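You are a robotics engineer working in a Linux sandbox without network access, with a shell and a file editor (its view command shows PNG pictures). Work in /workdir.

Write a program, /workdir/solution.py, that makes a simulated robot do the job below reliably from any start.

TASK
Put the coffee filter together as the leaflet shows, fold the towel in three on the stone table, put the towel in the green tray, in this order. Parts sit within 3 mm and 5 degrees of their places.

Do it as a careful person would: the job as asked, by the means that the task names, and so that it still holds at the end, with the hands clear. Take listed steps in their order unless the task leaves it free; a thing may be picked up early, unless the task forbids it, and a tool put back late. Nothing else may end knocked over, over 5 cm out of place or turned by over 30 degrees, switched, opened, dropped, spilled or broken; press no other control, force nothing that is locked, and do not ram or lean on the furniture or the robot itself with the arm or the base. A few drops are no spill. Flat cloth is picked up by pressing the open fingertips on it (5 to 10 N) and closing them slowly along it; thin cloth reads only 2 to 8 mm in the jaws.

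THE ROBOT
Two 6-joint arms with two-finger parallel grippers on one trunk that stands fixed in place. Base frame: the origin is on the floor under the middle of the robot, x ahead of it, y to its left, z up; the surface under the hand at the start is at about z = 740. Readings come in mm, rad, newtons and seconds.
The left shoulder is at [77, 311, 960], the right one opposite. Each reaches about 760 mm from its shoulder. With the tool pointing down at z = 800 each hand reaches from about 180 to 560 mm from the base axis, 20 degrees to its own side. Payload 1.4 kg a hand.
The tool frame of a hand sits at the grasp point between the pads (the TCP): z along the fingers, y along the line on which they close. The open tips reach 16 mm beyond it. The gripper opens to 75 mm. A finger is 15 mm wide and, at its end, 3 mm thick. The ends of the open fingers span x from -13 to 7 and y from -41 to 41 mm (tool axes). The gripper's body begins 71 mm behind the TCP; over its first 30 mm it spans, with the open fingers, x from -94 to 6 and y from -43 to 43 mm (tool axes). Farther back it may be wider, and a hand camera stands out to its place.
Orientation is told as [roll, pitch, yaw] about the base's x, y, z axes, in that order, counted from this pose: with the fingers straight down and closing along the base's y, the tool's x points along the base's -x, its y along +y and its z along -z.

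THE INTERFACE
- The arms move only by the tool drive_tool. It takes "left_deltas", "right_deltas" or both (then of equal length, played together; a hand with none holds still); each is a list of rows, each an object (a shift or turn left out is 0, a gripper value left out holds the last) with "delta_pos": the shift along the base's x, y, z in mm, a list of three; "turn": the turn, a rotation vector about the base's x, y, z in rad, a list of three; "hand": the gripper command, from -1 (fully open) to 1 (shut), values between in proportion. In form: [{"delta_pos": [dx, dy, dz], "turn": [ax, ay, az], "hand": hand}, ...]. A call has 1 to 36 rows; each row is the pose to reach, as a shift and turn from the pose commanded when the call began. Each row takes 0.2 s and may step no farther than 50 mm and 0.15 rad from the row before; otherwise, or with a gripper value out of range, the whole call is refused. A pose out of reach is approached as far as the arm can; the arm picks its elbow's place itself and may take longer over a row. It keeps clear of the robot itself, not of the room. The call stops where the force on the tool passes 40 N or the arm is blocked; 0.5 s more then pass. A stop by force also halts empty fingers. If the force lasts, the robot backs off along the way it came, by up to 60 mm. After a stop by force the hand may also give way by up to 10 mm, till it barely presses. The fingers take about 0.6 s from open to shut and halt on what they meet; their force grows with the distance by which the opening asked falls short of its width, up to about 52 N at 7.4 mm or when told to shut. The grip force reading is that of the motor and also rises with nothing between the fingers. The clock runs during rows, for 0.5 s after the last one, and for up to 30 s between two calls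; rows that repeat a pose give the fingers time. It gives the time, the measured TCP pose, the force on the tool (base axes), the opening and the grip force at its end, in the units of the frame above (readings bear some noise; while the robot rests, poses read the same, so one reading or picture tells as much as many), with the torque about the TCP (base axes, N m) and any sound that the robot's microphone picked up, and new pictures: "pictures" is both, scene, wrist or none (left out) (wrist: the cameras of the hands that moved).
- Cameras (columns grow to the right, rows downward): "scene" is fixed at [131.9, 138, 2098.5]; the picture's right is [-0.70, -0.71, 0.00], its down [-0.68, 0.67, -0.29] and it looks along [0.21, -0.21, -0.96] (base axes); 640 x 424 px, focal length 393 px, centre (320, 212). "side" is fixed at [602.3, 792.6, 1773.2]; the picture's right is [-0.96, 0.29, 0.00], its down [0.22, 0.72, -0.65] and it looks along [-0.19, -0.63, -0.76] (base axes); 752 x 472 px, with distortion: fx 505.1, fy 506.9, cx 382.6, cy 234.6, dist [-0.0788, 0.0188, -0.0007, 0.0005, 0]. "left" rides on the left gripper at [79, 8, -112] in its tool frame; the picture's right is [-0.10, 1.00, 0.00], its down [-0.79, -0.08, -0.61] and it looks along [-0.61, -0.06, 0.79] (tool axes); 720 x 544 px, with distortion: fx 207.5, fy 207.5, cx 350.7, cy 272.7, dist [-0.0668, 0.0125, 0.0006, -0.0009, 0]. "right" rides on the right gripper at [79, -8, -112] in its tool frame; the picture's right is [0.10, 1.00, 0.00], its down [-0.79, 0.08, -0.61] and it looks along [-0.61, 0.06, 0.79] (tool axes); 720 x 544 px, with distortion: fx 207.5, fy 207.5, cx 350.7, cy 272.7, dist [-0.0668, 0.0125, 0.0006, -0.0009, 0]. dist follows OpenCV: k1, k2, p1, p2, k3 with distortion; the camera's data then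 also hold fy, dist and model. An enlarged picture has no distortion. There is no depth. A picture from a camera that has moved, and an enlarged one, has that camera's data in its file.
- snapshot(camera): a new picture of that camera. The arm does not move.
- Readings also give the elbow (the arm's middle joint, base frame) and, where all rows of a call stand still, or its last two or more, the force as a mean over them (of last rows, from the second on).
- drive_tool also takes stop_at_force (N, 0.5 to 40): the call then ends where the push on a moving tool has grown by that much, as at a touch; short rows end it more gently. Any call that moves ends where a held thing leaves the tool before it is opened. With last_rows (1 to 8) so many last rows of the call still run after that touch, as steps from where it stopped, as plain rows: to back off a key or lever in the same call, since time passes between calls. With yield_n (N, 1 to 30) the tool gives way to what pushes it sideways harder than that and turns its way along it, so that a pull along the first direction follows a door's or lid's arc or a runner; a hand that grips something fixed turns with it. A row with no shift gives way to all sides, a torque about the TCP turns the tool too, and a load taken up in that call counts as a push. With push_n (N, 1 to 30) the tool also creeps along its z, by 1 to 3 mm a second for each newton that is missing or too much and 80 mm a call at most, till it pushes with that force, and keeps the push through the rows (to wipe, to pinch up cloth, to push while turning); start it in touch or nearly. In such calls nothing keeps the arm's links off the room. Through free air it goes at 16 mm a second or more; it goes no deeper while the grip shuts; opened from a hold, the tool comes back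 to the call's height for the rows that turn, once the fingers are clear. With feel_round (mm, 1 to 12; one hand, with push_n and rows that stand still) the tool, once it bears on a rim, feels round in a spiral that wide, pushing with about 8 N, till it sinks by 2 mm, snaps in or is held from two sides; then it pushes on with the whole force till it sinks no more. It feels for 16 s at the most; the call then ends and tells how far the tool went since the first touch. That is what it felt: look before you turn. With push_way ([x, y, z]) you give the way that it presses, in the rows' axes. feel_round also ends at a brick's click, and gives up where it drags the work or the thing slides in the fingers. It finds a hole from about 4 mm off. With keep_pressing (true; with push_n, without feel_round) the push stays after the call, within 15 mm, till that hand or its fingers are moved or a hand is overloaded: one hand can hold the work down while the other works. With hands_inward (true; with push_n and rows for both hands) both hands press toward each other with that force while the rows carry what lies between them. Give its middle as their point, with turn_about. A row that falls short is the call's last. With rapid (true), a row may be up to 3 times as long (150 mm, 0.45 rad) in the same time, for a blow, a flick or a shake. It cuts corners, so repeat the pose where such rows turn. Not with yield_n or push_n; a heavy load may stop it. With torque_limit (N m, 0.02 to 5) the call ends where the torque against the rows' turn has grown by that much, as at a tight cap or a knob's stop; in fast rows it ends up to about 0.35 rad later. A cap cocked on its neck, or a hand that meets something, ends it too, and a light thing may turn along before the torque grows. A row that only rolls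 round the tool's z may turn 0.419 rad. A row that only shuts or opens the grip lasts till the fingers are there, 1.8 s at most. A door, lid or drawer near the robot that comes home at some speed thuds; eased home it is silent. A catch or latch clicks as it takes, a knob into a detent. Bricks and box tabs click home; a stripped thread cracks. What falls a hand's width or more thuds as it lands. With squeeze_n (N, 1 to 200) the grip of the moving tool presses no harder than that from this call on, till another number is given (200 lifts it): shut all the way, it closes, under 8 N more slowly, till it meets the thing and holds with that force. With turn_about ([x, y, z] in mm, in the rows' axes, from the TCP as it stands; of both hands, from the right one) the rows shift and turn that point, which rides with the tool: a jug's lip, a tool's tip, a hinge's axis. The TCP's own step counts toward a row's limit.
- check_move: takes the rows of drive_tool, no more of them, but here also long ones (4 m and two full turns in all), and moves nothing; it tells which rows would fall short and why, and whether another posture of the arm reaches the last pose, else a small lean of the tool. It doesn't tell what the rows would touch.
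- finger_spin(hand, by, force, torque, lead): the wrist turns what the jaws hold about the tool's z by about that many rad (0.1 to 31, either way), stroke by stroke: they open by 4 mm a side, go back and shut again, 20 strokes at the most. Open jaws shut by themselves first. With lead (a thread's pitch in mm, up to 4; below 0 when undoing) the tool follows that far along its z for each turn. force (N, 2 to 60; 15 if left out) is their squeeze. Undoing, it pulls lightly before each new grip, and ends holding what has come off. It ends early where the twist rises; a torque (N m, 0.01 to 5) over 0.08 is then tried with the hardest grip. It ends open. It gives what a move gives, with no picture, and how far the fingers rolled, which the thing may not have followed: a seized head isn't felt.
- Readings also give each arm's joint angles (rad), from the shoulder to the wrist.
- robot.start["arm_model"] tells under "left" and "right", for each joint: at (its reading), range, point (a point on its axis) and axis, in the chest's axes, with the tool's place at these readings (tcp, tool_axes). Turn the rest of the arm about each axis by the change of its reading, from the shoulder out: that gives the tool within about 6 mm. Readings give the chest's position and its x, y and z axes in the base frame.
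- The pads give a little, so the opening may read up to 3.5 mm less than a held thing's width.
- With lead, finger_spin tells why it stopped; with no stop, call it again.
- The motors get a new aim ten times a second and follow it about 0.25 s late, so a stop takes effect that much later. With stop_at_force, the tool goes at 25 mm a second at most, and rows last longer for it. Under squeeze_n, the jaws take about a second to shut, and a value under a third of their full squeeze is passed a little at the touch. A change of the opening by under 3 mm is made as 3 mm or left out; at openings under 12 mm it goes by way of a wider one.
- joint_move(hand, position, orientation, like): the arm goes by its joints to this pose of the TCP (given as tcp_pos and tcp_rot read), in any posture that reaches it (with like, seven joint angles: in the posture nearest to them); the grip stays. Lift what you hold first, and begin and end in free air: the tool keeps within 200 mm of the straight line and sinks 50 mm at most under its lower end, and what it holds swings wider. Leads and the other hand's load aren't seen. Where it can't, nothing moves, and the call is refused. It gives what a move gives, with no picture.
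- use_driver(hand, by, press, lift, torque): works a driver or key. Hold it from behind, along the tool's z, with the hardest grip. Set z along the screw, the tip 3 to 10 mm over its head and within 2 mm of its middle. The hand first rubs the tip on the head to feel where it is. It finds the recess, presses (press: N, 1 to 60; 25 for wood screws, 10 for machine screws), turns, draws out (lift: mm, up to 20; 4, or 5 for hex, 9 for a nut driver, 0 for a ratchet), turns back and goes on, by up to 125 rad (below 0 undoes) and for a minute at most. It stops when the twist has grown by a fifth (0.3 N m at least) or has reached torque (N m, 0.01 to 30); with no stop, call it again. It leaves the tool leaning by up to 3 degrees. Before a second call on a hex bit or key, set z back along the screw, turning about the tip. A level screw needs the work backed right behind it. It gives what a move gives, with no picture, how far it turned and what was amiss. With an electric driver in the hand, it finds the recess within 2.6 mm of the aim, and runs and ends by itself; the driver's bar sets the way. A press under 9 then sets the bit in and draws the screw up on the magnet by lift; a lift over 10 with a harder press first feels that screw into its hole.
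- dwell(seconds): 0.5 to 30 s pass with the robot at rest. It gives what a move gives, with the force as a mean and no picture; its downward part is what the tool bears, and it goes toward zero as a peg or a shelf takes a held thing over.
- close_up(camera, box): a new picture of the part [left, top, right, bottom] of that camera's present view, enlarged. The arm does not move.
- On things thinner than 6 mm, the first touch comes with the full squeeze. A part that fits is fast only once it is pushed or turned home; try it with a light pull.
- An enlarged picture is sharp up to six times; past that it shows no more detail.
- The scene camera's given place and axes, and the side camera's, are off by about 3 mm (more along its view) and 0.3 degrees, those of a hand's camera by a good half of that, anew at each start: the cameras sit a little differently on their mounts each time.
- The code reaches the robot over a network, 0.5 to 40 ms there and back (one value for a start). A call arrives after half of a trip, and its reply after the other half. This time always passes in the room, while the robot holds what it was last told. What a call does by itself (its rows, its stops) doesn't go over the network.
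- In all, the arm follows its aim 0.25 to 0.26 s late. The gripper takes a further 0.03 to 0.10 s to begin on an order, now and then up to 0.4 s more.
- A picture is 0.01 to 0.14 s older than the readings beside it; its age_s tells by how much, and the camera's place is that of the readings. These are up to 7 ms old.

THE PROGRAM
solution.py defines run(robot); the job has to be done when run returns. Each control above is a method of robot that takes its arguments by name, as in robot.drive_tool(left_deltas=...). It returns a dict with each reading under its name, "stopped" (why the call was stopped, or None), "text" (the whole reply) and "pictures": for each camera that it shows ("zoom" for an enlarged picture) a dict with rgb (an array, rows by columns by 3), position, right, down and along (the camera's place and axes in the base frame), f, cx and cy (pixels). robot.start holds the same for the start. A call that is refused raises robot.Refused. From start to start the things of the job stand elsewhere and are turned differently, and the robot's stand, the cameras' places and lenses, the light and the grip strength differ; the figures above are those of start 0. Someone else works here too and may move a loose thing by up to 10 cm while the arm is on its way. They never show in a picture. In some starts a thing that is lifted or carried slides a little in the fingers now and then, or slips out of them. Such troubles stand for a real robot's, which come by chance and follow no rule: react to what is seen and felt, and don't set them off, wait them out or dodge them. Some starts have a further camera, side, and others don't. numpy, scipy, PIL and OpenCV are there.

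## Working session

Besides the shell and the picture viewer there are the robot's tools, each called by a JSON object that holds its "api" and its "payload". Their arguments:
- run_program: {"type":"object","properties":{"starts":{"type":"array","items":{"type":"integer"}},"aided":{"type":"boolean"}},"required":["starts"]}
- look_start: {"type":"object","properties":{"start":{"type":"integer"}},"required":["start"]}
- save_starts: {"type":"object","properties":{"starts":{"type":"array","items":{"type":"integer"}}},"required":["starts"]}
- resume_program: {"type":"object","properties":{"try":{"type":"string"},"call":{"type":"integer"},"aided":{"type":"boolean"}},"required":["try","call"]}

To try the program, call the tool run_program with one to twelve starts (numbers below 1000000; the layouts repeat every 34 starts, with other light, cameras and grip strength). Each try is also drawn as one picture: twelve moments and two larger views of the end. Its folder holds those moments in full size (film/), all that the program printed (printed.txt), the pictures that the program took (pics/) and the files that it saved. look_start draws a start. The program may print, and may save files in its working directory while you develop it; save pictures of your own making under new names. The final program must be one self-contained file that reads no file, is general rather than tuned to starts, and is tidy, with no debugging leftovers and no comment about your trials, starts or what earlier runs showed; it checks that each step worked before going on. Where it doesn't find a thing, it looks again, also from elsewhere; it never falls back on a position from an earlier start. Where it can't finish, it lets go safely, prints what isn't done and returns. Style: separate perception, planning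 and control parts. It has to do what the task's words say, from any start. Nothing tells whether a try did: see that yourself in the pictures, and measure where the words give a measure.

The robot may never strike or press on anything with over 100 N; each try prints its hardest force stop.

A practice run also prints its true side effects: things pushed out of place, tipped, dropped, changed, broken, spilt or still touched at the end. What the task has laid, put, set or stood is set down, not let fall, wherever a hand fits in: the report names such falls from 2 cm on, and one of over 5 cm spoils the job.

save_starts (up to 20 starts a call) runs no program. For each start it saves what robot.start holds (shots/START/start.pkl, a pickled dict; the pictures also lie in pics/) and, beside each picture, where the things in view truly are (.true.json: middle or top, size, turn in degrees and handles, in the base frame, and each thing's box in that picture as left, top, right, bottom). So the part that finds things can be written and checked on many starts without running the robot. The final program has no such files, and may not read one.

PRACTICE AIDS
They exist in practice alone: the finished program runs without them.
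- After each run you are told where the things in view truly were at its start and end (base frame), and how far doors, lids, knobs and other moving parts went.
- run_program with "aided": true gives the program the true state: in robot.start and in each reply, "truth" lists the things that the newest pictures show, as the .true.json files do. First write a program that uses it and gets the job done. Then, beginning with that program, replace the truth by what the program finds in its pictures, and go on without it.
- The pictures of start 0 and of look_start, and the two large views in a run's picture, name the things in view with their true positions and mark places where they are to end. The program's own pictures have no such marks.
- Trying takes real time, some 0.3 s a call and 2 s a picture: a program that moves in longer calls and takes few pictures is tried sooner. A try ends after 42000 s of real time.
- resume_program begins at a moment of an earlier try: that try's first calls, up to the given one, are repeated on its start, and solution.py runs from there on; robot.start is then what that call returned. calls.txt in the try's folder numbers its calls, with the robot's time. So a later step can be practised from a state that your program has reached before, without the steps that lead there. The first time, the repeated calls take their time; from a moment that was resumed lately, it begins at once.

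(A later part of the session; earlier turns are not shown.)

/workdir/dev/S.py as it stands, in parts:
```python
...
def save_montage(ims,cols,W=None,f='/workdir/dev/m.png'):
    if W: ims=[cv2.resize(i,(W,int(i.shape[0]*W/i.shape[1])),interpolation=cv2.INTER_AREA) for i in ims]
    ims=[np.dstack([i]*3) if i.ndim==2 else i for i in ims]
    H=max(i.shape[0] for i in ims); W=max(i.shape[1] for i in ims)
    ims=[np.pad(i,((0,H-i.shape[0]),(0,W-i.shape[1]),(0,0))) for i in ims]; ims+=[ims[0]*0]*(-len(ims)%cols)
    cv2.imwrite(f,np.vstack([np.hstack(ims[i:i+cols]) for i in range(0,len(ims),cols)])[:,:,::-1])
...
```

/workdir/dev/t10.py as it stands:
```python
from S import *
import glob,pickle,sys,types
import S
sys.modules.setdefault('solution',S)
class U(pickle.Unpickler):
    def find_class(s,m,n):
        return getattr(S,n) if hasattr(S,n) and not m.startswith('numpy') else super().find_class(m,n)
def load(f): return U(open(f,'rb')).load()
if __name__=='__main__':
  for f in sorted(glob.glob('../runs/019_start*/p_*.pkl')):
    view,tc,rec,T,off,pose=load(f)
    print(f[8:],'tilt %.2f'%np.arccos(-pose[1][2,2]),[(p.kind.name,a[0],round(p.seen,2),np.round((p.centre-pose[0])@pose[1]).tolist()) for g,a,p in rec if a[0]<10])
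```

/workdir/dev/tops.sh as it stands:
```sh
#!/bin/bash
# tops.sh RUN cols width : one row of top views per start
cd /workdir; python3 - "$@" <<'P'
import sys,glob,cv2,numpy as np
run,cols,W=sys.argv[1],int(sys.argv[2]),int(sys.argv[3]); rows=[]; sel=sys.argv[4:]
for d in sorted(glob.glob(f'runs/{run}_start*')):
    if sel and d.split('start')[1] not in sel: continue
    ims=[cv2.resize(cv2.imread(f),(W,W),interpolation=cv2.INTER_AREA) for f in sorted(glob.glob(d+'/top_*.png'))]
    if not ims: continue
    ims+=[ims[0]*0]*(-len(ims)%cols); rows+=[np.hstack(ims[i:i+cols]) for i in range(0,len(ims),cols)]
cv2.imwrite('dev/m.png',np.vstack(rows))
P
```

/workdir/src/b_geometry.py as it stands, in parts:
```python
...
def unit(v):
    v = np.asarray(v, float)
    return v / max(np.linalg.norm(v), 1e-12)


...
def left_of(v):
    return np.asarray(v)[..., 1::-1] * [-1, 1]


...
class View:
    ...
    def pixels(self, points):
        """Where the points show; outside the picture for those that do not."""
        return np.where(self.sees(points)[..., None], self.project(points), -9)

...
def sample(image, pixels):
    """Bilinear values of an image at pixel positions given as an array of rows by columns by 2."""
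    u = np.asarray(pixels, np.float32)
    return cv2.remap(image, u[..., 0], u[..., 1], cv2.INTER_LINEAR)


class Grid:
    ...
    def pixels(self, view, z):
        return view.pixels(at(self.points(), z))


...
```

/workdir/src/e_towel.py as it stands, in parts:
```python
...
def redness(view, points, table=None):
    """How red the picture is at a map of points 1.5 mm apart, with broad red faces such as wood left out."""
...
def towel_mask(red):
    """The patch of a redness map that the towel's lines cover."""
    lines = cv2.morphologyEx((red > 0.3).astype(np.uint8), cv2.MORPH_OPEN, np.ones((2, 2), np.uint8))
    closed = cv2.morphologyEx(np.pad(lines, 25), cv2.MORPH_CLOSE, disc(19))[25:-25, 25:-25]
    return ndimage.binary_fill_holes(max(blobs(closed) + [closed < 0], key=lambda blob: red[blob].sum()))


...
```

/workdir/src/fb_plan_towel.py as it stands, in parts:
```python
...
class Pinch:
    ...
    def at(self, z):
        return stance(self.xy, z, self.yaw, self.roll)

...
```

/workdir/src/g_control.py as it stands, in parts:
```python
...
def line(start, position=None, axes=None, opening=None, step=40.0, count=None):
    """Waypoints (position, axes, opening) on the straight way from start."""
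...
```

{"api": "run_program", "payload": {"starts": [0,1,2,3,4,7,10,12], "aided": true}}

```text
start 0: the program ran to its end; ended at 141 s after 89 calls; force stops 0; side effects: checked towel is still touched; picture: runs/025_start0/film.png
truly, at the start (base frame, mm): plain filter cup middle [513.0, 236.0, 777.0], turned -84.0 degrees; pierced filter chamber middle [397.0, 287.0, 779.0], turned 83.0 degrees; filter plunger middle [232.0, 169.0, 773.0], turned 129.0 degrees; filter lid middle [407.0, 206.0, 761.0], turned 90.0 degrees; towel middle [470.0, -72.0, 768.0], its own corners [[510.0, -87.0, 741.0], [473.0, -181.0, 741.0], [502.0, -144.0, 776.0], [420.0, -24.0, 743.0]], 16% lying open; stone table top [545.0, -100.0, 740.0], turned -90.0 degrees; towel tray top [346.0, -455.0, 744.0], turned -83.0 degrees; coffee filter board middle [372.0, 206.0, 744.0], turned -90.0 degrees; green tray middle [346.0, -455.0, 751.0], turned -83.0 degrees
truly, at the end (base frame, mm): plain filter cup middle [513.0, 236.0, 777.0], turned -84.0 degrees; pierced filter chamber middle [397.0, 287.0, 779.0], turned 83.0 degrees; filter plunger middle [232.0, 169.0, 773.0], turned 129.0 degrees; filter lid middle [407.0, 206.0, 761.0], turned 90.0 degrees; towel middle [307.0, -42.0, 753.0], its own corners [[402.0, -193.0, 741.0], [287.0, -255.0, 741.0], [390.0, 86.0, 741.0], [244.0, 60.0, 763.0]], 44% lying open; stone table top [545.0, -100.0, 740.0], turned -90.0 degrees; towel tray top [346.0, -455.0, 744.0], turned -83.0 degrees; coffee filter board middle [372.0, 206.0, 744.0], turned -90.0 degrees; green tray middle [346.0, -455.0, 751.0], turned -83.0 degrees

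start 1: the program ran to its end; ended at 170 s after 108 calls; force stops 0; side effects: none; picture: runs/025_start1/film.png
truly, at the start (base frame, mm): plain filter cup middle [474.0, 285.0, 777.0], turned 165.0 degrees; pierced filter chamber middle [317.0, 235.0, 782.0], turned 90.0 degrees; filter plunger middle [238.0, 181.0, 773.0], turned -36.0 degrees; filter lid middle [428.0, 164.0, 760.0], turned -167.0 degrees; towel middle [431.0, -143.0, 763.0], its own corners [[503.0, -146.0, 741.0], [474.0, -235.0, 741.0], [437.0, -254.0, 765.0], [358.0, -108.0, 741.0]], 23% lying open; stone table top [545.0, -100.0, 740.0], turned -90.0 degrees; towel tray top [370.0, -391.0, 744.0], turned -110.0 degrees; green tray middle [370.0, -391.0, 751.0], turned -110.0 degrees; coffee filter board middle [352.0, 235.0, 744.0], turned -90.0 degrees
truly, at the end (base frame, mm): plain filter cup middle [474.0, 285.0, 777.0], turned 165.0 degrees; pierced filter chamber middle [317.0, 235.0, 782.0], turned 90.0 degrees; filter plunger middle [238.0, 181.0, 773.0], turned -36.0 degrees; filter lid middle [428.0, 164.0, 760.0], turned -167.0 degrees; towel middle [237.0, -194.0, 756.0], its own corners [[351.0, -88.0, 741.0], [313.0, -138.0, 754.0], [261.0, -243.0, 779.0], [267.0, -141.0, 747.0]], 24% lying open; stone table top [545.0, -100.0, 740.0], turned -90.0 degrees; towel tray top [370.0, -391.0, 744.0], turned -110.0 degrees; green tray middle [370.0, -391.0, 751.0], turned -110.0 degrees; coffee filter board middle [352.0, 235.0, 744.0], turned -90.0 degrees

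start 2: the program ran to its end; ended at 239 s after 138 calls; force stops 0; side effects: checked towel is still touched; picture: runs/025_start2/film.png
truly, at the start (base frame, mm): plain filter cup middle [568.0, 279.0, 775.0], turned -71.0 degrees; pierced filter chamber middle [372.0, 250.0, 782.0], turned 91.0 degrees; filter plunger middle [272.0, 287.0, 773.0], turned 126.0 degrees; filter lid middle [468.0, 203.0, 761.0], turned 41.0 degrees; towel middle [516.0, -14.0, 763.0], its own corners [[558.0, -32.0, 741.0], [512.0, -127.0, 741.0], [546.0, -94.0, 769.0], [583.0, 88.0, 741.0]], 22% lying open; stone table top [595.0, -50.0, 740.0], turned -90.0 degrees; towel tray top [387.0, -386.0, 744.0], turned -93.0 degrees; coffee filter board middle [407.0, 251.0, 744.0], turned -89.0 degrees; green tray middle [387.0, -386.0, 751.0], turned -93.0 degrees
truly, at the end (base frame, mm): plain filter cup middle [568.0, 279.0, 775.0], turned -71.0 degrees; pierced filter chamber middle [372.0, 250.0, 782.0], turned 91.0 degrees; filter plunger middle [272.0, 287.0, 773.0], turned 126.0 degrees; filter lid middle [468.0, 203.0, 761.0], turned 41.0 degrees; towel middle [233.0, 148.0, 817.0], its own corners [[227.0, 163.0, 989.0], [240.0, 226.0, 772.0], [349.0, -5.0, 752.0], [217.0, 155.0, 742.0]], 17% lying open; stone table top [595.0, -50.0, 740.0], turned -90.0 degrees; towel tray top [387.0, -386.0, 744.0], turned -93.0 degrees; coffee filter board middle [407.0, 251.0, 744.0], turned -89.0 degrees; green tray middle [387.0, -386.0, 751.0], turned -93.0 degrees

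start 3: the program ran to its end; ended at 137 s after 88 calls; force stops 0; side effects: checked towel is still touched; picture: runs/025_start3/film.png
truly, at the start (base frame, mm): plain filter cup middle [529.0, 259.0, 777.0], turned 46.0 degrees; pierced filter chamber middle [270.0, 186.0, 778.0], turned 159.0 degrees; filter plunger middle [275.0, 320.0, 773.0], turned -148.0 degrees; filter lid middle [423.0, 205.0, 761.0], turned -79.0 degrees; towel middle [511.0, -59.0, 766.0], its own corners [[550.0, -69.0, 741.0], [499.0, -154.0, 741.0], [540.0, -127.0, 770.0], [462.0, 35.0, 741.0]], 17% lying open; stone table top [595.0, -50.0, 740.0], turned -90.0 degrees; towel tray top [417.0, -341.0, 744.0], turned -88.0 degrees; coffee filter board middle [402.0, 267.0, 744.0], turned -93.0 degrees; green tray middle [417.0, -341.0, 751.0], turned -88.0 degrees
truly, at the end (base frame, mm): plain filter cup middle [529.0, 259.0, 777.0], turned 46.0 degrees; pierced filter chamber middle [270.0, 186.0, 778.0], turned 159.0 degrees; filter plunger middle [275.0, 320.0, 773.0], turned -148.0 degrees; filter lid middle [423.0, 205.0, 761.0], turned -79.0 degrees; towel middle [457.0, -1.0, 995.0], its own corners [[529.0, -198.0, 1032.0], [474.0, -125.0, 862.0], [492.0, 155.0, 1056.0], [457.0, 168.0, 1041.0]], 28% lying open; stone table top [595.0, -50.0, 740.0], turned -90.0 degrees; towel tray top [417.0, -341.0, 744.0], turned -88.0 degrees; coffee filter board middle [402.0, 267.0, 744.0], turned -93.0 degrees; green tray middle [417.0, -341.0, 751.0], turned -88.0 degrees

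start 4: the program ran to its end; ended at 221 s after 127 calls; force stops 0; side effects: none; picture: runs/025_start4/film.png
truly, at the start (base frame, mm): plain filter cup middle [577.0, 276.0, 777.0], turned -28.0 degrees; pierced filter chamber middle [318.0, 240.0, 782.0], turned -114.0 degrees; filter plunger middle [294.0, 323.0, 773.0], turned -167.0 degrees; filter lid middle [466.0, 300.0, 761.0], turned 93.0 degrees; towel middle [499.0, -58.0, 761.0], its own corners [[565.0, -69.0, 741.0], [538.0, -157.0, 741.0], [508.0, -147.0, 765.0], [416.0, 2.0, 741.0]], 23% lying open; stone table top [595.0, -50.0, 740.0], turned -90.0 degrees; towel tray top [393.0, -372.0, 744.0], turned -97.0 degrees; coffee filter board middle [431.0, 298.0, 744.0], turned -87.0 degrees; green tray middle [393.0, -372.0, 751.0], turned -97.0 degrees
truly, at the end (base frame, mm): plain filter cup middle [577.0, 276.0, 777.0], turned -28.0 degrees; pierced filter chamber middle [318.0, 240.0, 782.0], turned -114.0 degrees; filter plunger middle [294.0, 323.0, 773.0], turned -167.0 degrees; filter lid middle [466.0, 300.0, 761.0], turned 93.0 degrees; towel middle [400.0, -1.0, 744.0], its own corners [[556.0, 126.0, 741.0], [527.0, -140.0, 741.0], [395.0, -122.0, 748.0], [391.0, 124.0, 743.0]], 65% lying open; stone table top [595.0, -50.0, 740.0], turned -90.0 degrees; towel tray top [393.0, -372.0, 744.0], turned -97.0 degrees; green tray middle [393.0, -372.0, 751.0], turned -97.0 degrees; coffee filter board middle [431.0, 298.0, 744.0], turned -87.0 degrees

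start 7: the program ran to its end; ended at 105 s after 71 calls; force stops 0; side effects: checked towel is still touched; picture: runs/025_start7/film.png
truly, at the start (base frame, mm): plain filter cup middle [532.0, 343.0, 777.0], turned 176.0 degrees; pierced filter chamber middle [377.0, 298.0, 779.0], turned 85.0 degrees; filter plunger middle [290.0, 422.0, 773.0], turned -11.0 degrees; filter lid middle [479.0, 430.0, 761.0], turned 159.0 degrees; towel middle [408.0, 105.0, 769.0], its own corners [[452.0, 114.0, 741.0], [429.0, 12.0, 741.0], [441.0, 10.0, 760.0], [335.0, 156.0, 749.0]], 16% lying open; stone table top [595.0, 50.0, 740.0], turned -90.0 degrees; towel tray top [413.0, -200.0, 744.0], turned -87.0 degrees; coffee filter board middle [406.0, 384.0, 744.0], turned -83.0 degrees; green tray middle [413.0, -200.0, 751.0], turned -87.0 degrees
truly, at the end (base frame, mm): plain filter cup middle [532.0, 343.0, 777.0], turned 176.0 degrees; pierced filter chamber middle [408.0, 274.0, 774.0], turned 87.0 degrees; filter plunger middle [290.0, 422.0, 773.0], turned -11.0 degrees; filter lid middle [479.0, 430.0, 761.0], turned 159.0 degrees; towel middle [327.0, 121.0, 784.0], its own corners [[256.0, 22.0, 741.0], [321.0, -24.0, 838.0], [330.0, 125.0, 741.0], [333.0, 191.0, 857.0]], 27% lying open; stone table top [595.0, 50.0, 740.0], turned -90.0 degrees; towel tray top [413.0, -200.0, 744.0], turned -87.0 degrees; coffee filter board middle [406.0, 384.0, 744.0], turned -83.0 degrees; green tray middle [413.0, -200.0, 751.0], turned -87.0 degrees

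start 10: the program ran to its end; ended at 150 s after 99 calls; force stops 0; side effects: none; picture: runs/025_start10/film.png
truly, at the start (base frame, mm): plain filter cup middle [511.0, 220.0, 777.0], turned -24.0 degrees; pierced filter chamber middle [294.0, 216.0, 782.0], turned -155.0 degrees; filter plunger middle [509.0, 129.0, 771.0], turned 77.0 degrees; filter lid middle [414.0, 207.0, 761.0], turned 88.0 degrees; towel middle [448.0, -122.0, 766.0], its own corners [[490.0, -137.0, 741.0], [479.0, -233.0, 741.0], [466.0, -190.0, 757.0], [443.0, 1.0, 741.0]], 18% lying open; stone table top [545.0, -100.0, 740.0], turned -90.0 degrees; towel tray top [386.0, -439.0, 744.0], turned -104.0 degrees; coffee filter board middle [379.0, 208.0, 744.0], turned -92.0 degrees; green tray middle [386.0, -439.0, 751.0], turned -104.0 degrees
truly, at the end (base frame, mm): plain filter cup middle [511.0, 220.0, 777.0], turned -24.0 degrees; pierced filter chamber middle [294.0, 216.0, 782.0], turned -155.0 degrees; filter plunger middle [509.0, 129.0, 771.0], turned 77.0 degrees; filter lid middle [414.0, 207.0, 761.0], turned 88.0 degrees; towel middle [398.0, -72.0, 743.0], its own corners [[389.0, 58.0, 752.0], [433.0, -199.0, 749.0], [571.0, -191.0, 741.0], [500.0, 69.0, 741.0]], 66% lying open; stone table top [545.0, -100.0, 740.0], turned -90.0 degrees; towel tray top [386.0, -439.0, 744.0], turned -104.0 degrees; coffee filter board middle [379.0, 208.0, 744.0], turned -92.0 degrees; green tray middle [386.0, -439.0, 751.0], turned -104.0 degrees

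start 12: the program ran to its end; ended at 184 s after 104 calls; force stops 0; side effects: checked towel is still touched; picture: runs/025_start12/film.png
truly, at the start (base frame, mm): plain filter cup middle [502.0, 264.0, 777.0], turned 50.0 degrees; pierced filter chamber middle [341.0, 327.0, 782.0], turned 78.0 degrees; filter plunger middle [239.0, 368.0, 773.0], turned 149.0 degrees; filter lid middle [492.0, 373.0, 758.0], turned -17.0 degrees; towel middle [447.0, -10.0, 764.0], its own corners [[492.0, -22.0, 741.0], [464.0, -126.0, 741.0], [477.0, -89.0, 764.0], [478.0, 102.0, 741.0]], 21% lying open; stone table top [545.0, 0.0, 740.0], turned -90.0 degrees; towel tray top [337.0, -246.0, 744.0], turned -89.0 degrees; green tray middle [337.0, -246.0, 751.0], turned -89.0 degrees; coffee filter board middle [375.0, 320.0, 744.0], turned -102.0 degrees
truly, at the end (base frame, mm): plain filter cup middle [502.0, 264.0, 777.0], turned 50.0 degrees; pierced filter chamber middle [341.0, 327.0, 782.0], turned 78.0 degrees; filter plunger middle [239.0, 368.0, 773.0], turned 149.0 degrees; filter lid middle [492.0, 373.0, 758.0], turned -17.0 degrees; towel middle [305.0, 95.0, 754.0], its own corners [[426.0, 60.0, 741.0], [301.0, -72.0, 741.0], [423.0, 71.0, 742.0], [287.0, 247.0, 743.0]], 43% lying open; stone table top [545.0, 0.0, 740.0], turned -90.0 degrees; towel tray top [337.0, -246.0, 744.0], turned -89.0 degrees; coffee filter board middle [375.0, 320.0, 744.0], turned -102.0 degrees; green tray middle [337.0, -246.0, 751.0], turned -89.0 degrees; coffee filter leaflet middle [808.0, 197.0, 873.0], turned -89.0 degrees
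```

```bash
cd /workdir; cat > dev/lg.sh <<'E'
#!/bin/bash
# lg.sh RUN pattern [starts]
cd /workdir; r=$1; p=$2; shift; shift
for d in $(ls -d runs/${r}_start* | sort -V); do s=${d##*start}; if [ $# -gt 0 ] && [[ ! " $* " =~ " $s " ]]; then continue; fi; echo "== $s"; grep -E "$p" $d/log.txt | cut -c1-${W:-130}; grep -A40 "^EXC" $d/log.txt | grep -E '^  File|Failure|Error' | sed 's/.*, in //' | tr '\n' '>' | cut -c1-220; done
E
chmod +x dev/lg.sh; dev/lg.sh 025 '^(PINCH|HANG|SPREAD|OPEN)'; ./dev/tops.sh 025 8 240
```

```text
== 0
PINCH #55 left tip b40 w48 op 8.3 tilt 0.23 err [ 4.7 -2.5  8.5]
HANG #58 est 189 true 323 {'left': (3, 78, 4.7)}
PINCH #68 right tip b53 w48 op 2.6 tilt 0.26 err [-0.5  2.8  2.2]
HANG #71 est 477 true 423 {'right': (1, 9, 2.6)}
PINCH #77 left tip b46 w48 op 3.4 tilt 0.13 err [ 1.1 -5.6  4.2]
SPREAD #83 325 445 353 {'left': (3, 83, 3.4), 'right': (1, 10, 2.6)}
PINCH #89 right flat b40 w42 op 7.0 tilt 0.10 err [-1.6 -4.1  1.1]
run>run>open_out>dev_spread>spread>carry>    raise Failure("there is no clear way for the hands")><run_path>.Failure: there is no clear way for the hands>
== 1
PINCH #54 left tip b36 w48 op 2.3 tilt 0.15 err [  3.5 -11.    1.8]
HANG #57 est 286 true 314 {'left': (3, 70, 2.3)}
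PINCH #66 right tip b37 w48 op 3.1 tilt 0.12 err [-1.4  6.5 -0.7]
HANG #69 est 444 true 406 {'right': (1, 5, 3.0)}
OPEN 0 False
PINCH #82 right tip b44 w48 op 0.0 tilt 0.09 err [-3.1 -4.  -0.7]
PINCH #87 right tip b44 w48 op 0.0 tilt 0.11 err [ 0.8 -6.6 -0.5]
OPEN 1 False
PINCH #95 right tip b54 w48 op 2.0 tilt 0.12 err [0.7 1.2 0.4]
HANG #98 est 406 true 424 {'right': (2, 49, 2.0)}
OPEN 2 False
== 2
PINCH #54 right tip b41 w48 op 2.5 tilt 0.14 err [ 3.1  7.7 -1.7]
HANG #57 est 297 true 269 {'right': (2, 8, 2.2)}
PINCH #67 left tip b34 w62 op 2.8 tilt 0.09 err [-2.8 -1.9 -1.7]
HANG #70 est 363 true 387 {'left': (0, 25, 2.8)}
PINCH #77 right tip b28 w62 op 2.8 tilt 0.10 err [ 0.6  0.2 -2.6]
SPREAD #83 253 373 355 {'left': (0, 28, 2.8), 'right': (2, 24, 2.8)}
PINCH #90 left flat b40 w42 op 1.6 tilt 0.11 err [-0.9  2.  -1. ]
SPREAD #96 218 440 307 {'left': (1, 19, 1.6), 'right': (2, 24, 2.8)}
PINCH #106 left flat b40 w42 op 9.6 tilt 0.13 err [-1.6 -6.5 -0.8]
SPREAD #109 261 440 None {'right': (2, 23, 2.8)}
OPEN 0 False
PINCH #120 left tip b31 w62 op 14.9 tilt 0.10 err [ 0.1 -0.6 -3.1]
OPEN 1 False
PINCH #128 left tip b40 w48 op 2.8 tilt 0.12 err [ 1.  -2.2 -1.8]
HANG #131 est 468 true 427 {'left': (0, 23, 2.8)}
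PINCH #138 right tip b35 w62 op 12.4 tilt 0.08 err [-3.   6.3 -1.5]
run>run>open_out>dev_spread>spread>carry>    raise Failure("there is no clear way for the hands")><run_path>.Failure: there is no clear way for the hands>
== 3
PINCH #54 left tip b44 w48 op 14.1 tilt 0.13 err [ 1.6 -4.4  0.5]
OPEN 0 False
PINCH #61 left tip b42 w48 op 6.7 tilt 0.18 err [ 3.  -7.3  3.3]
HANG #64 est 207 true 319 {'left': (3, 39, 4.8)}
PINCH #74 right tip b57 w48 op 13.1 tilt 0.10 err [-2.1 -1.2 -0.6]
HANG #77 est 448 true 427 {'right': (0, 28, 2.5)}
PINCH #85 left tip b24 w62 op 2.5 tilt 0.17 err [  2.9 -11.3   2.7]
run>run>open_out>dev_spread>spread>first_fit>    raise Failure("the hands have no room to lay the towel")><run_path>.Failure: the hands have no room to lay the towel>
== 4
PINCH #54 left tip b29 w62 op 7.3 tilt 0.11 err [ 0.8 -2.8 -2.2]
HANG #57 est 232 true 260 {'left': (3, 22, 3.6)}
PINCH #67 right tip b47 w48 op 9.4 tilt 0.18 err [ 4.3  3.7 -0.7]
HANG #70 est 453 true 411 {'right': (1, 16, 2.7)}
PINCH #76 left tip b32 w62 op 4.6 tilt 0.10 err [-1.4  1.9  1.1]
SPREAD #82 325 445 295 {'left': (3, 29, 4.2), 'right': (1, 11, 2.7)}
PINCH #88 left flat b40 w42 op 2.7 tilt 0.13 err [ 2.  -3.5 -0.1]
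SPREAD #94 190 265 217 {'left': (0, 24, 2.7), 'right': (1, 13, 2.7)}
PINCH #100 left tip b40 w48 op 5.9 tilt 0.13 err [ 4.4 -0.2  0.7]
SPREAD #106 254 440 392 {'left': (3, 23, 2.7), 'right': (1, 12, 2.7)}
PINCH #112 right flat b40 w42 op 2.9 tilt 0.23 err [ 4.6  5.1 -0.5]
SPREAD #118 190 440 210 {'left': (3, 23, 2.7), 'right': (2, 13, 2.7)}
OPEN 0 True
== 7
PINCH #54 left tip b23 w62 op 15.1 tilt 0.09 err [-1.1 -1.6  1.6]
HANG #57 est 354 true 338 {'left': (3, 60, 3.5)}
PINCH #64 right flat b40 w42 op 2.4 tilt 0.12 err [0.6 7.2 2.7]
SPREAD #70 244 364 252 {'left': (3, 53, 3.5), 'right': (1, 12, 2.4)}
OPEN 0 False
run>run>put_down>carry>    raise Failure("there is no clear way for the hands")><run_path>.Failure: there is no clear way for the hands>
== 10
PINCH #54 right flat b40 w42 op 10.9 tilt 0.13 err [ 1.2 -3.6 -1.5]
OPEN 0 False
PINCH #62 left tip b44 w48 op 2.6 tilt 0.26 err [ 2.2 -4.   0.9]
HANG #65 est 468 true 443 {'left': (3, 17, 2.6)}
PINCH #72 right flat b40 w42 op 12.0 tilt 0.11 err [ 1.   4.8 -0.1]
SPREAD #78 325 445 432 {'left': (3, 17, 2.6), 'right': (1, 15, 11.7)}
PINCH #84 left flat b40 w42 op 2.6 tilt 0.41 err [13.  -5.2  4. ]
SPREAD #90 190 265 228 {'left': (0, 16, 2.3), 'right': (1, 14, 12.0)}
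OPEN 1 True
== 12
PINCH #54 left tip b32 w62 op 0.0 tilt 0.10 err [-0.5 -0.2 -3.5]
PINCH #59 left tip b32 w62 op 0.0 tilt 0.10 err [-1.2  1.8 -2.9]
OPEN 0 False
PINCH #68 left tip b30 w62 op 0.0 tilt 0.10 err [-0.5  0.8 -3.3]
PINCH #73 left tip b30 w62 op 0.0 tilt 0.08 err [-2.5 -0.9 -3.2]
OPEN 1 False
PINCH #82 right tip b40 w48 op 12.1 tilt 0.13 err [ 1.   9.7 -1. ]
HANG #85 est 481 true 421 {'right': (1, 34, 10.1)}
PINCH #92 left tip b35 w48 op 3.1 tilt 0.27 err [-11.3  -3.3   2.6]
SPREAD #98 325 445 363 {'left': (3, 49, 2.7), 'right': (1, 23, 10.1)}
PINCH #104 right tip b43 w48 op 3.1 tilt 0.27 err [-0.1  5.4  2.6]
run>run>open_out>dev_spread>spread>carry>    raise Failure("there is no clear way for the hands")><run_path>.Failure: there is no clear way for the hands>
```

View /workdir/dev/m.png

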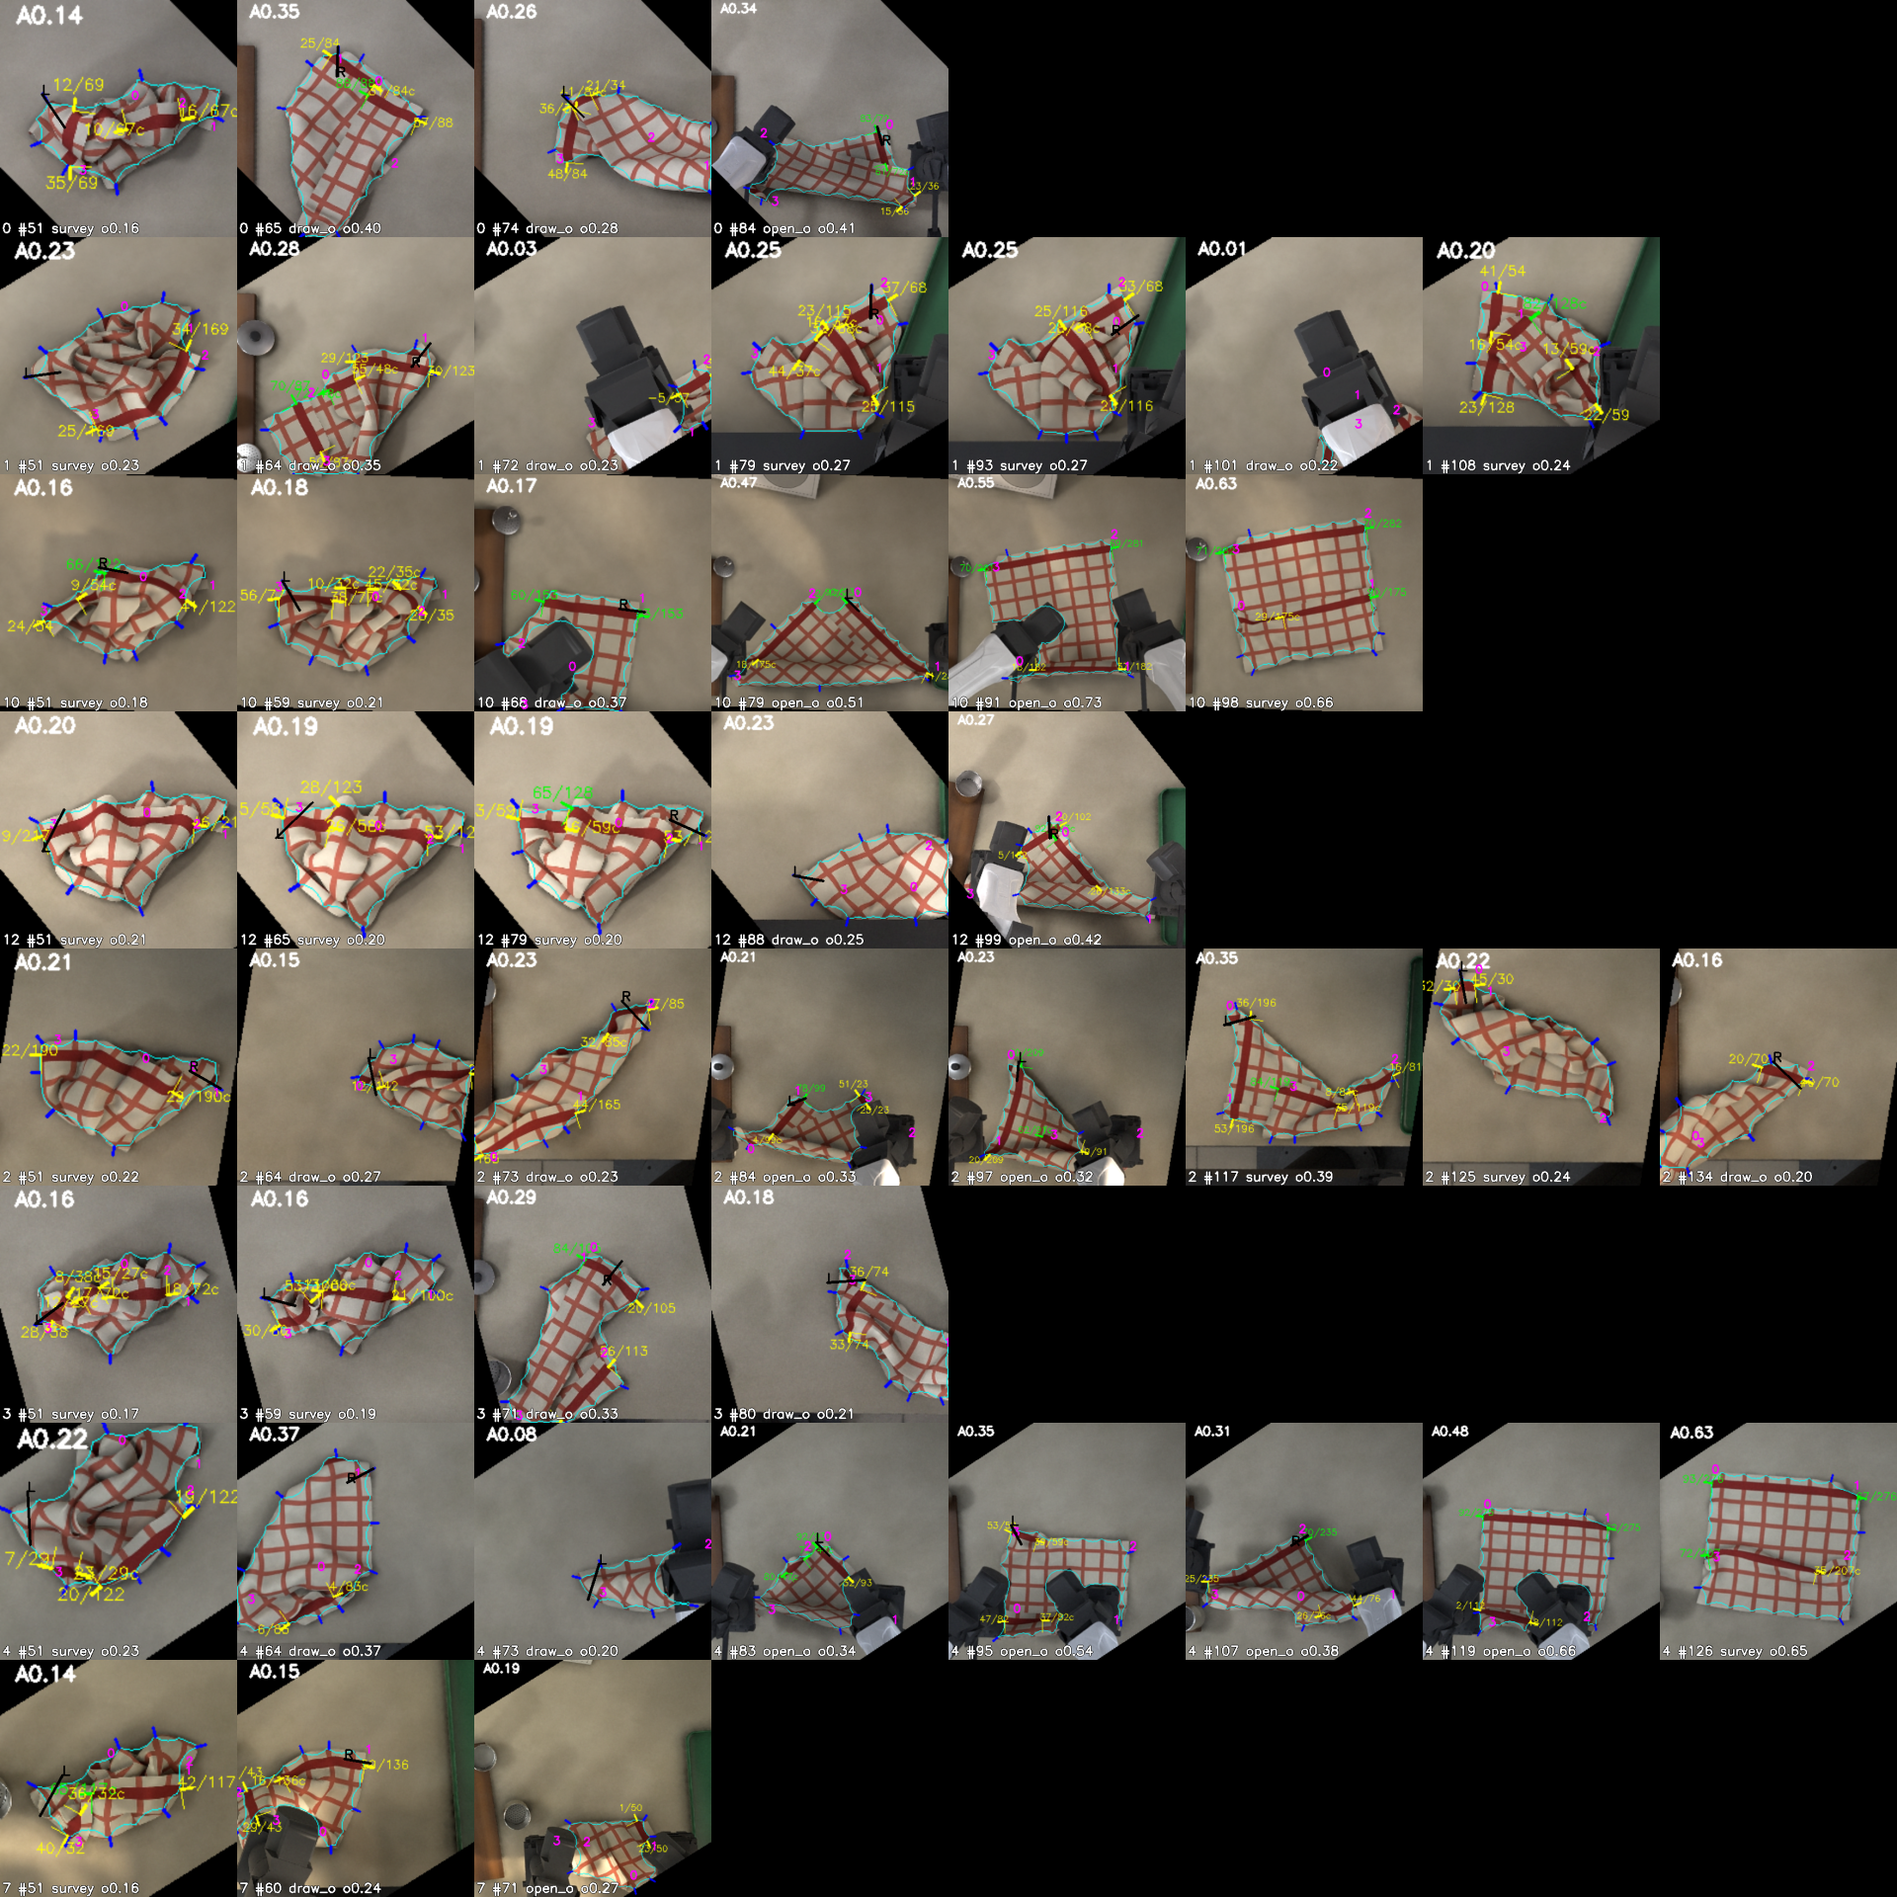

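```bash
cd /workdir && grep -E "^#(69|7[0-3]|9[89]|10[01]) " runs/025_start1/log.txt | cut -c1-260; echo; grep -E "^#(7[1-3]) " runs/025_start4/log.txt | cut -c1-260; echo; for s in 0 2 3 4 7 10 12; do grep -B1 "stop_at_force" runs/025_start$s/log.txt | grep "^#" | sed 's/op [0-9.]*//g; s/{.*}//; s/t=[0-9/]*//' | cut -c1-190; done; cd dev; python3 - <<'E'
from t10 import *
ims=[]
for f in sorted(glob.glob('../runs/025_start*/hang_*.pkl'))[:12]:
    v,tip,tc,C=load(f)
    aside, drop = np.meshgrid(np.arange(-120, 121, 1.5), np.arange(0, 500, 1.5))
    P = at(tip[:2] + aside[..., None] * left_of(unit((tip - v.position)[:2])), tip[2] - drop)
    im=np.clip(sample(v.rgb,v.pixels(P))*1.3,0,255).astype(np.uint8).copy(); m=towel_mask(redness(v,P,tc))
    cv2.drawContours(im,cv2.findContours(m.astype(np.uint8),cv2.RETR_EXTERNAL,cv2.CHAIN_APPROX_NONE)[0],-1,(0,255,255),1)
    y=int((tip[2]-C[:,2].min())/1.5); cv2.line(im,(0,y),(160,y),(0,0,255)); cv2.putText(im,f.split('start')[1][:2],(3,20),0,.6,(255,255,0),2); ims.append(im)
save_montage(ims,12)
E
```

```text
#70 t=107/287 r[12] [249.6, -209.1, 1001.1] F[1.4, 1.3, 0.3] op 3.0 
#73 t=110/304 r[6] [247.0, -211.7, 782.6] F[-1.5, -0.7, 2.7] op 3.0 
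#99 t=161/456 r[12] [246.8, -209.9, 970.4] F[1.3, 0.9, 1.5] op 1.8 

#71 t=109/298 r[13] [346.6, -257.6, 994.1] F[3.3, 0.1, 0.5] op 2.7 

#79  l[1] [415.8, 89.5, 1049.5] F[3.2, -2.8, 2.0]  r[1] [406.3, -225.9, 1049.9] F[2.6, 0.1, 2.1]  
#80  l[13] [421.9, 107.9, 1049.7] F[-3.4, 1.7, -3.6]  r[13] [411.8, -248.1, 1052.7] F[-2.9, 0.0, -2.7]   stopped in row 8 (left hand): the force on the tool changed by as much as was asked; 
#79  l[1] [445.8, 99.4, 1113.7] F[2.6, -2.2, 2.3]  r[1] [442.0, -157.8, 1115.8] F[4.2, 2.7, 2.9]  
#80  l[12] [453.7, 150.9, 1117.2] F[3.4, -3.7, 3.2]  r[12] [440.9, -212.6, 1116.9] F[3.4, 2.6, 2.2]  
#92  l[1] [449.0, 77.5, 1138.5] F[3.2, -2.6, 1.5]  r[1] [437.3, -141.2, 1137.5] F[2.1, 2.2, 2.6]  
#93  l[23] [455.0, 127.2, 1140.9] F[-4.1, 1.8, -4.3]  r[23] [446.2, -188.6, 1142.4] F[1.2, 1.1, 1.8]   stopped in row 14 (left hand): the force on the tool changed by as much as was asked; t
#87  l[1] [456.5, 154.1, 1045.8] F[3.6, -2.6, 2.5]  r[1] [464.3, -177.2, 1050.3] F[5.2, 1.7, 3.4]  
#88  l[13] [456.2, 175.0, 1047.4] F[2.0, -1.2, 1.5]  r[13] [470.0, -194.8, 1052.8] F[-5.1, -0.5, -3.9]   stopped in row 8 (right hand): the force on the tool changed by as much as was asked;
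#78  l[1] [467.4, 159.2, 1046.0] F[3.6, -5.5, 2.4]  r[1] [464.4, -151.2, 1050.5] F[4.8, 5.6, 2.3]  
#79  l[12] [469.0, 157.8, 1048.6] F[-1.4, -1.4, -0.7]  r[12] [464.8, -147.9, 1051.4] F[-4.5, -0.1, -2.7]   stopped in row 1 (left hand): the force on the tool changed by as much as was asked
#90  l[1] [465.7, 100.4, 1133.0] F[2.8, -2.1, 1.9]  r[1] [460.4, -96.0, 1136.4] F[3.1, 3.0, 3.2]  
#91  l[8] [472.7, 118.0, 1137.4] F[-3.9, 1.2, -4.1]  r[8] [462.6, -109.2, 1138.0] F[-3.2, -1.9, -3.8]   stopped in row 8 (right hand): the force on the tool changed by as much as was asked; 
#102  l[1] [466.3, 131.9, 1110.9] F[4.4, -2.2, 3.6]  r[1] [459.2, -125.5, 1106.1] F[3.6, 2.4, 3.4]  
#103  l[19] [472.3, 203.7, 1111.0] F[-1.0, -0.5, -1.8]  r[19] [460.0, -196.2, 1116.5] F[-2.6, -0.3, -2.0]   stopped in row 19 (right hand): the force on the tool changed by as much as was as
#114  l[1] [463.5, 100.4, 1128.2] F[3.0, -2.9, 3.4]  r[1] [459.8, -93.4, 1133.5] F[-3.8, -3.6, -3.7]  
#115  l[25] [469.8, 113.1, 1133.4] F[-0.5, 0.0, -0.8]  r[25] [460.2, -106.6, 1137.2] F[-1.2, -0.1, -1.0]   stopped in row 5 (right hand): the force on the tool changed by as much as was aske
#66  l[1] [458.5, 222.3, 1128.9] F[3.6, -1.0, 3.3]  r[1] [459.7, -24.6, 1118.7] F[3.0, 3.7, 1.5]  
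#67  l[12] [463.8, 231.3, 1129.4] F[4.9, -0.6, 4.1]  r[12] [461.6, -29.1, 1115.5] F[4.6, 3.7, 3.7]   stopped in row 3 (right hand): the force on the tool changed by as much as was asked; the
#74  l[1] [424.6, 66.5, 1051.5] F[2.9, -2.3, 2.6]  r[1] [435.9, -258.6, 1051.0] F[-3.8, -0.3, -2.5]  
#75  l[13] [432.8, 118.3, 1052.3] F[4.5, -3.1, 2.2]  r[13] [438.8, -318.8, 1052.2] F[-3.4, 1.6, -2.9]  
#86  l[1] [421.0, -6.2, 1138.7] F[1.9, -2.2, 2.0]  r[1] [430.0, -192.4, 1142.5] F[3.5, 0.9, 4.5]  
#87  l[8] [423.8, 16.8, 1148.2] F[-2.1, 2.0, -3.0]  r[8] [429.4, -214.7, 1144.7] F[-2.5, -0.4, -4.4]   stopped in row 8 (left hand): the force on the tool changed by as much as was asked; th
#94  l[1] [418.0, 196.3, 1055.3] F[-5.0, 1.3, -2.9]  r[1] [392.8, -117.4, 1051.3] F[3.2, 2.2, 2.5]  
#95  l[13] [418.5, 222.3, 1057.5] F[2.5, -2.3, 2.0]  r[13] [397.6, -141.0, 1053.0] F[-4.5, -0.2, -2.5]   stopped in row 10 (left hand): the force on the tool changed by as much as was asked;
```

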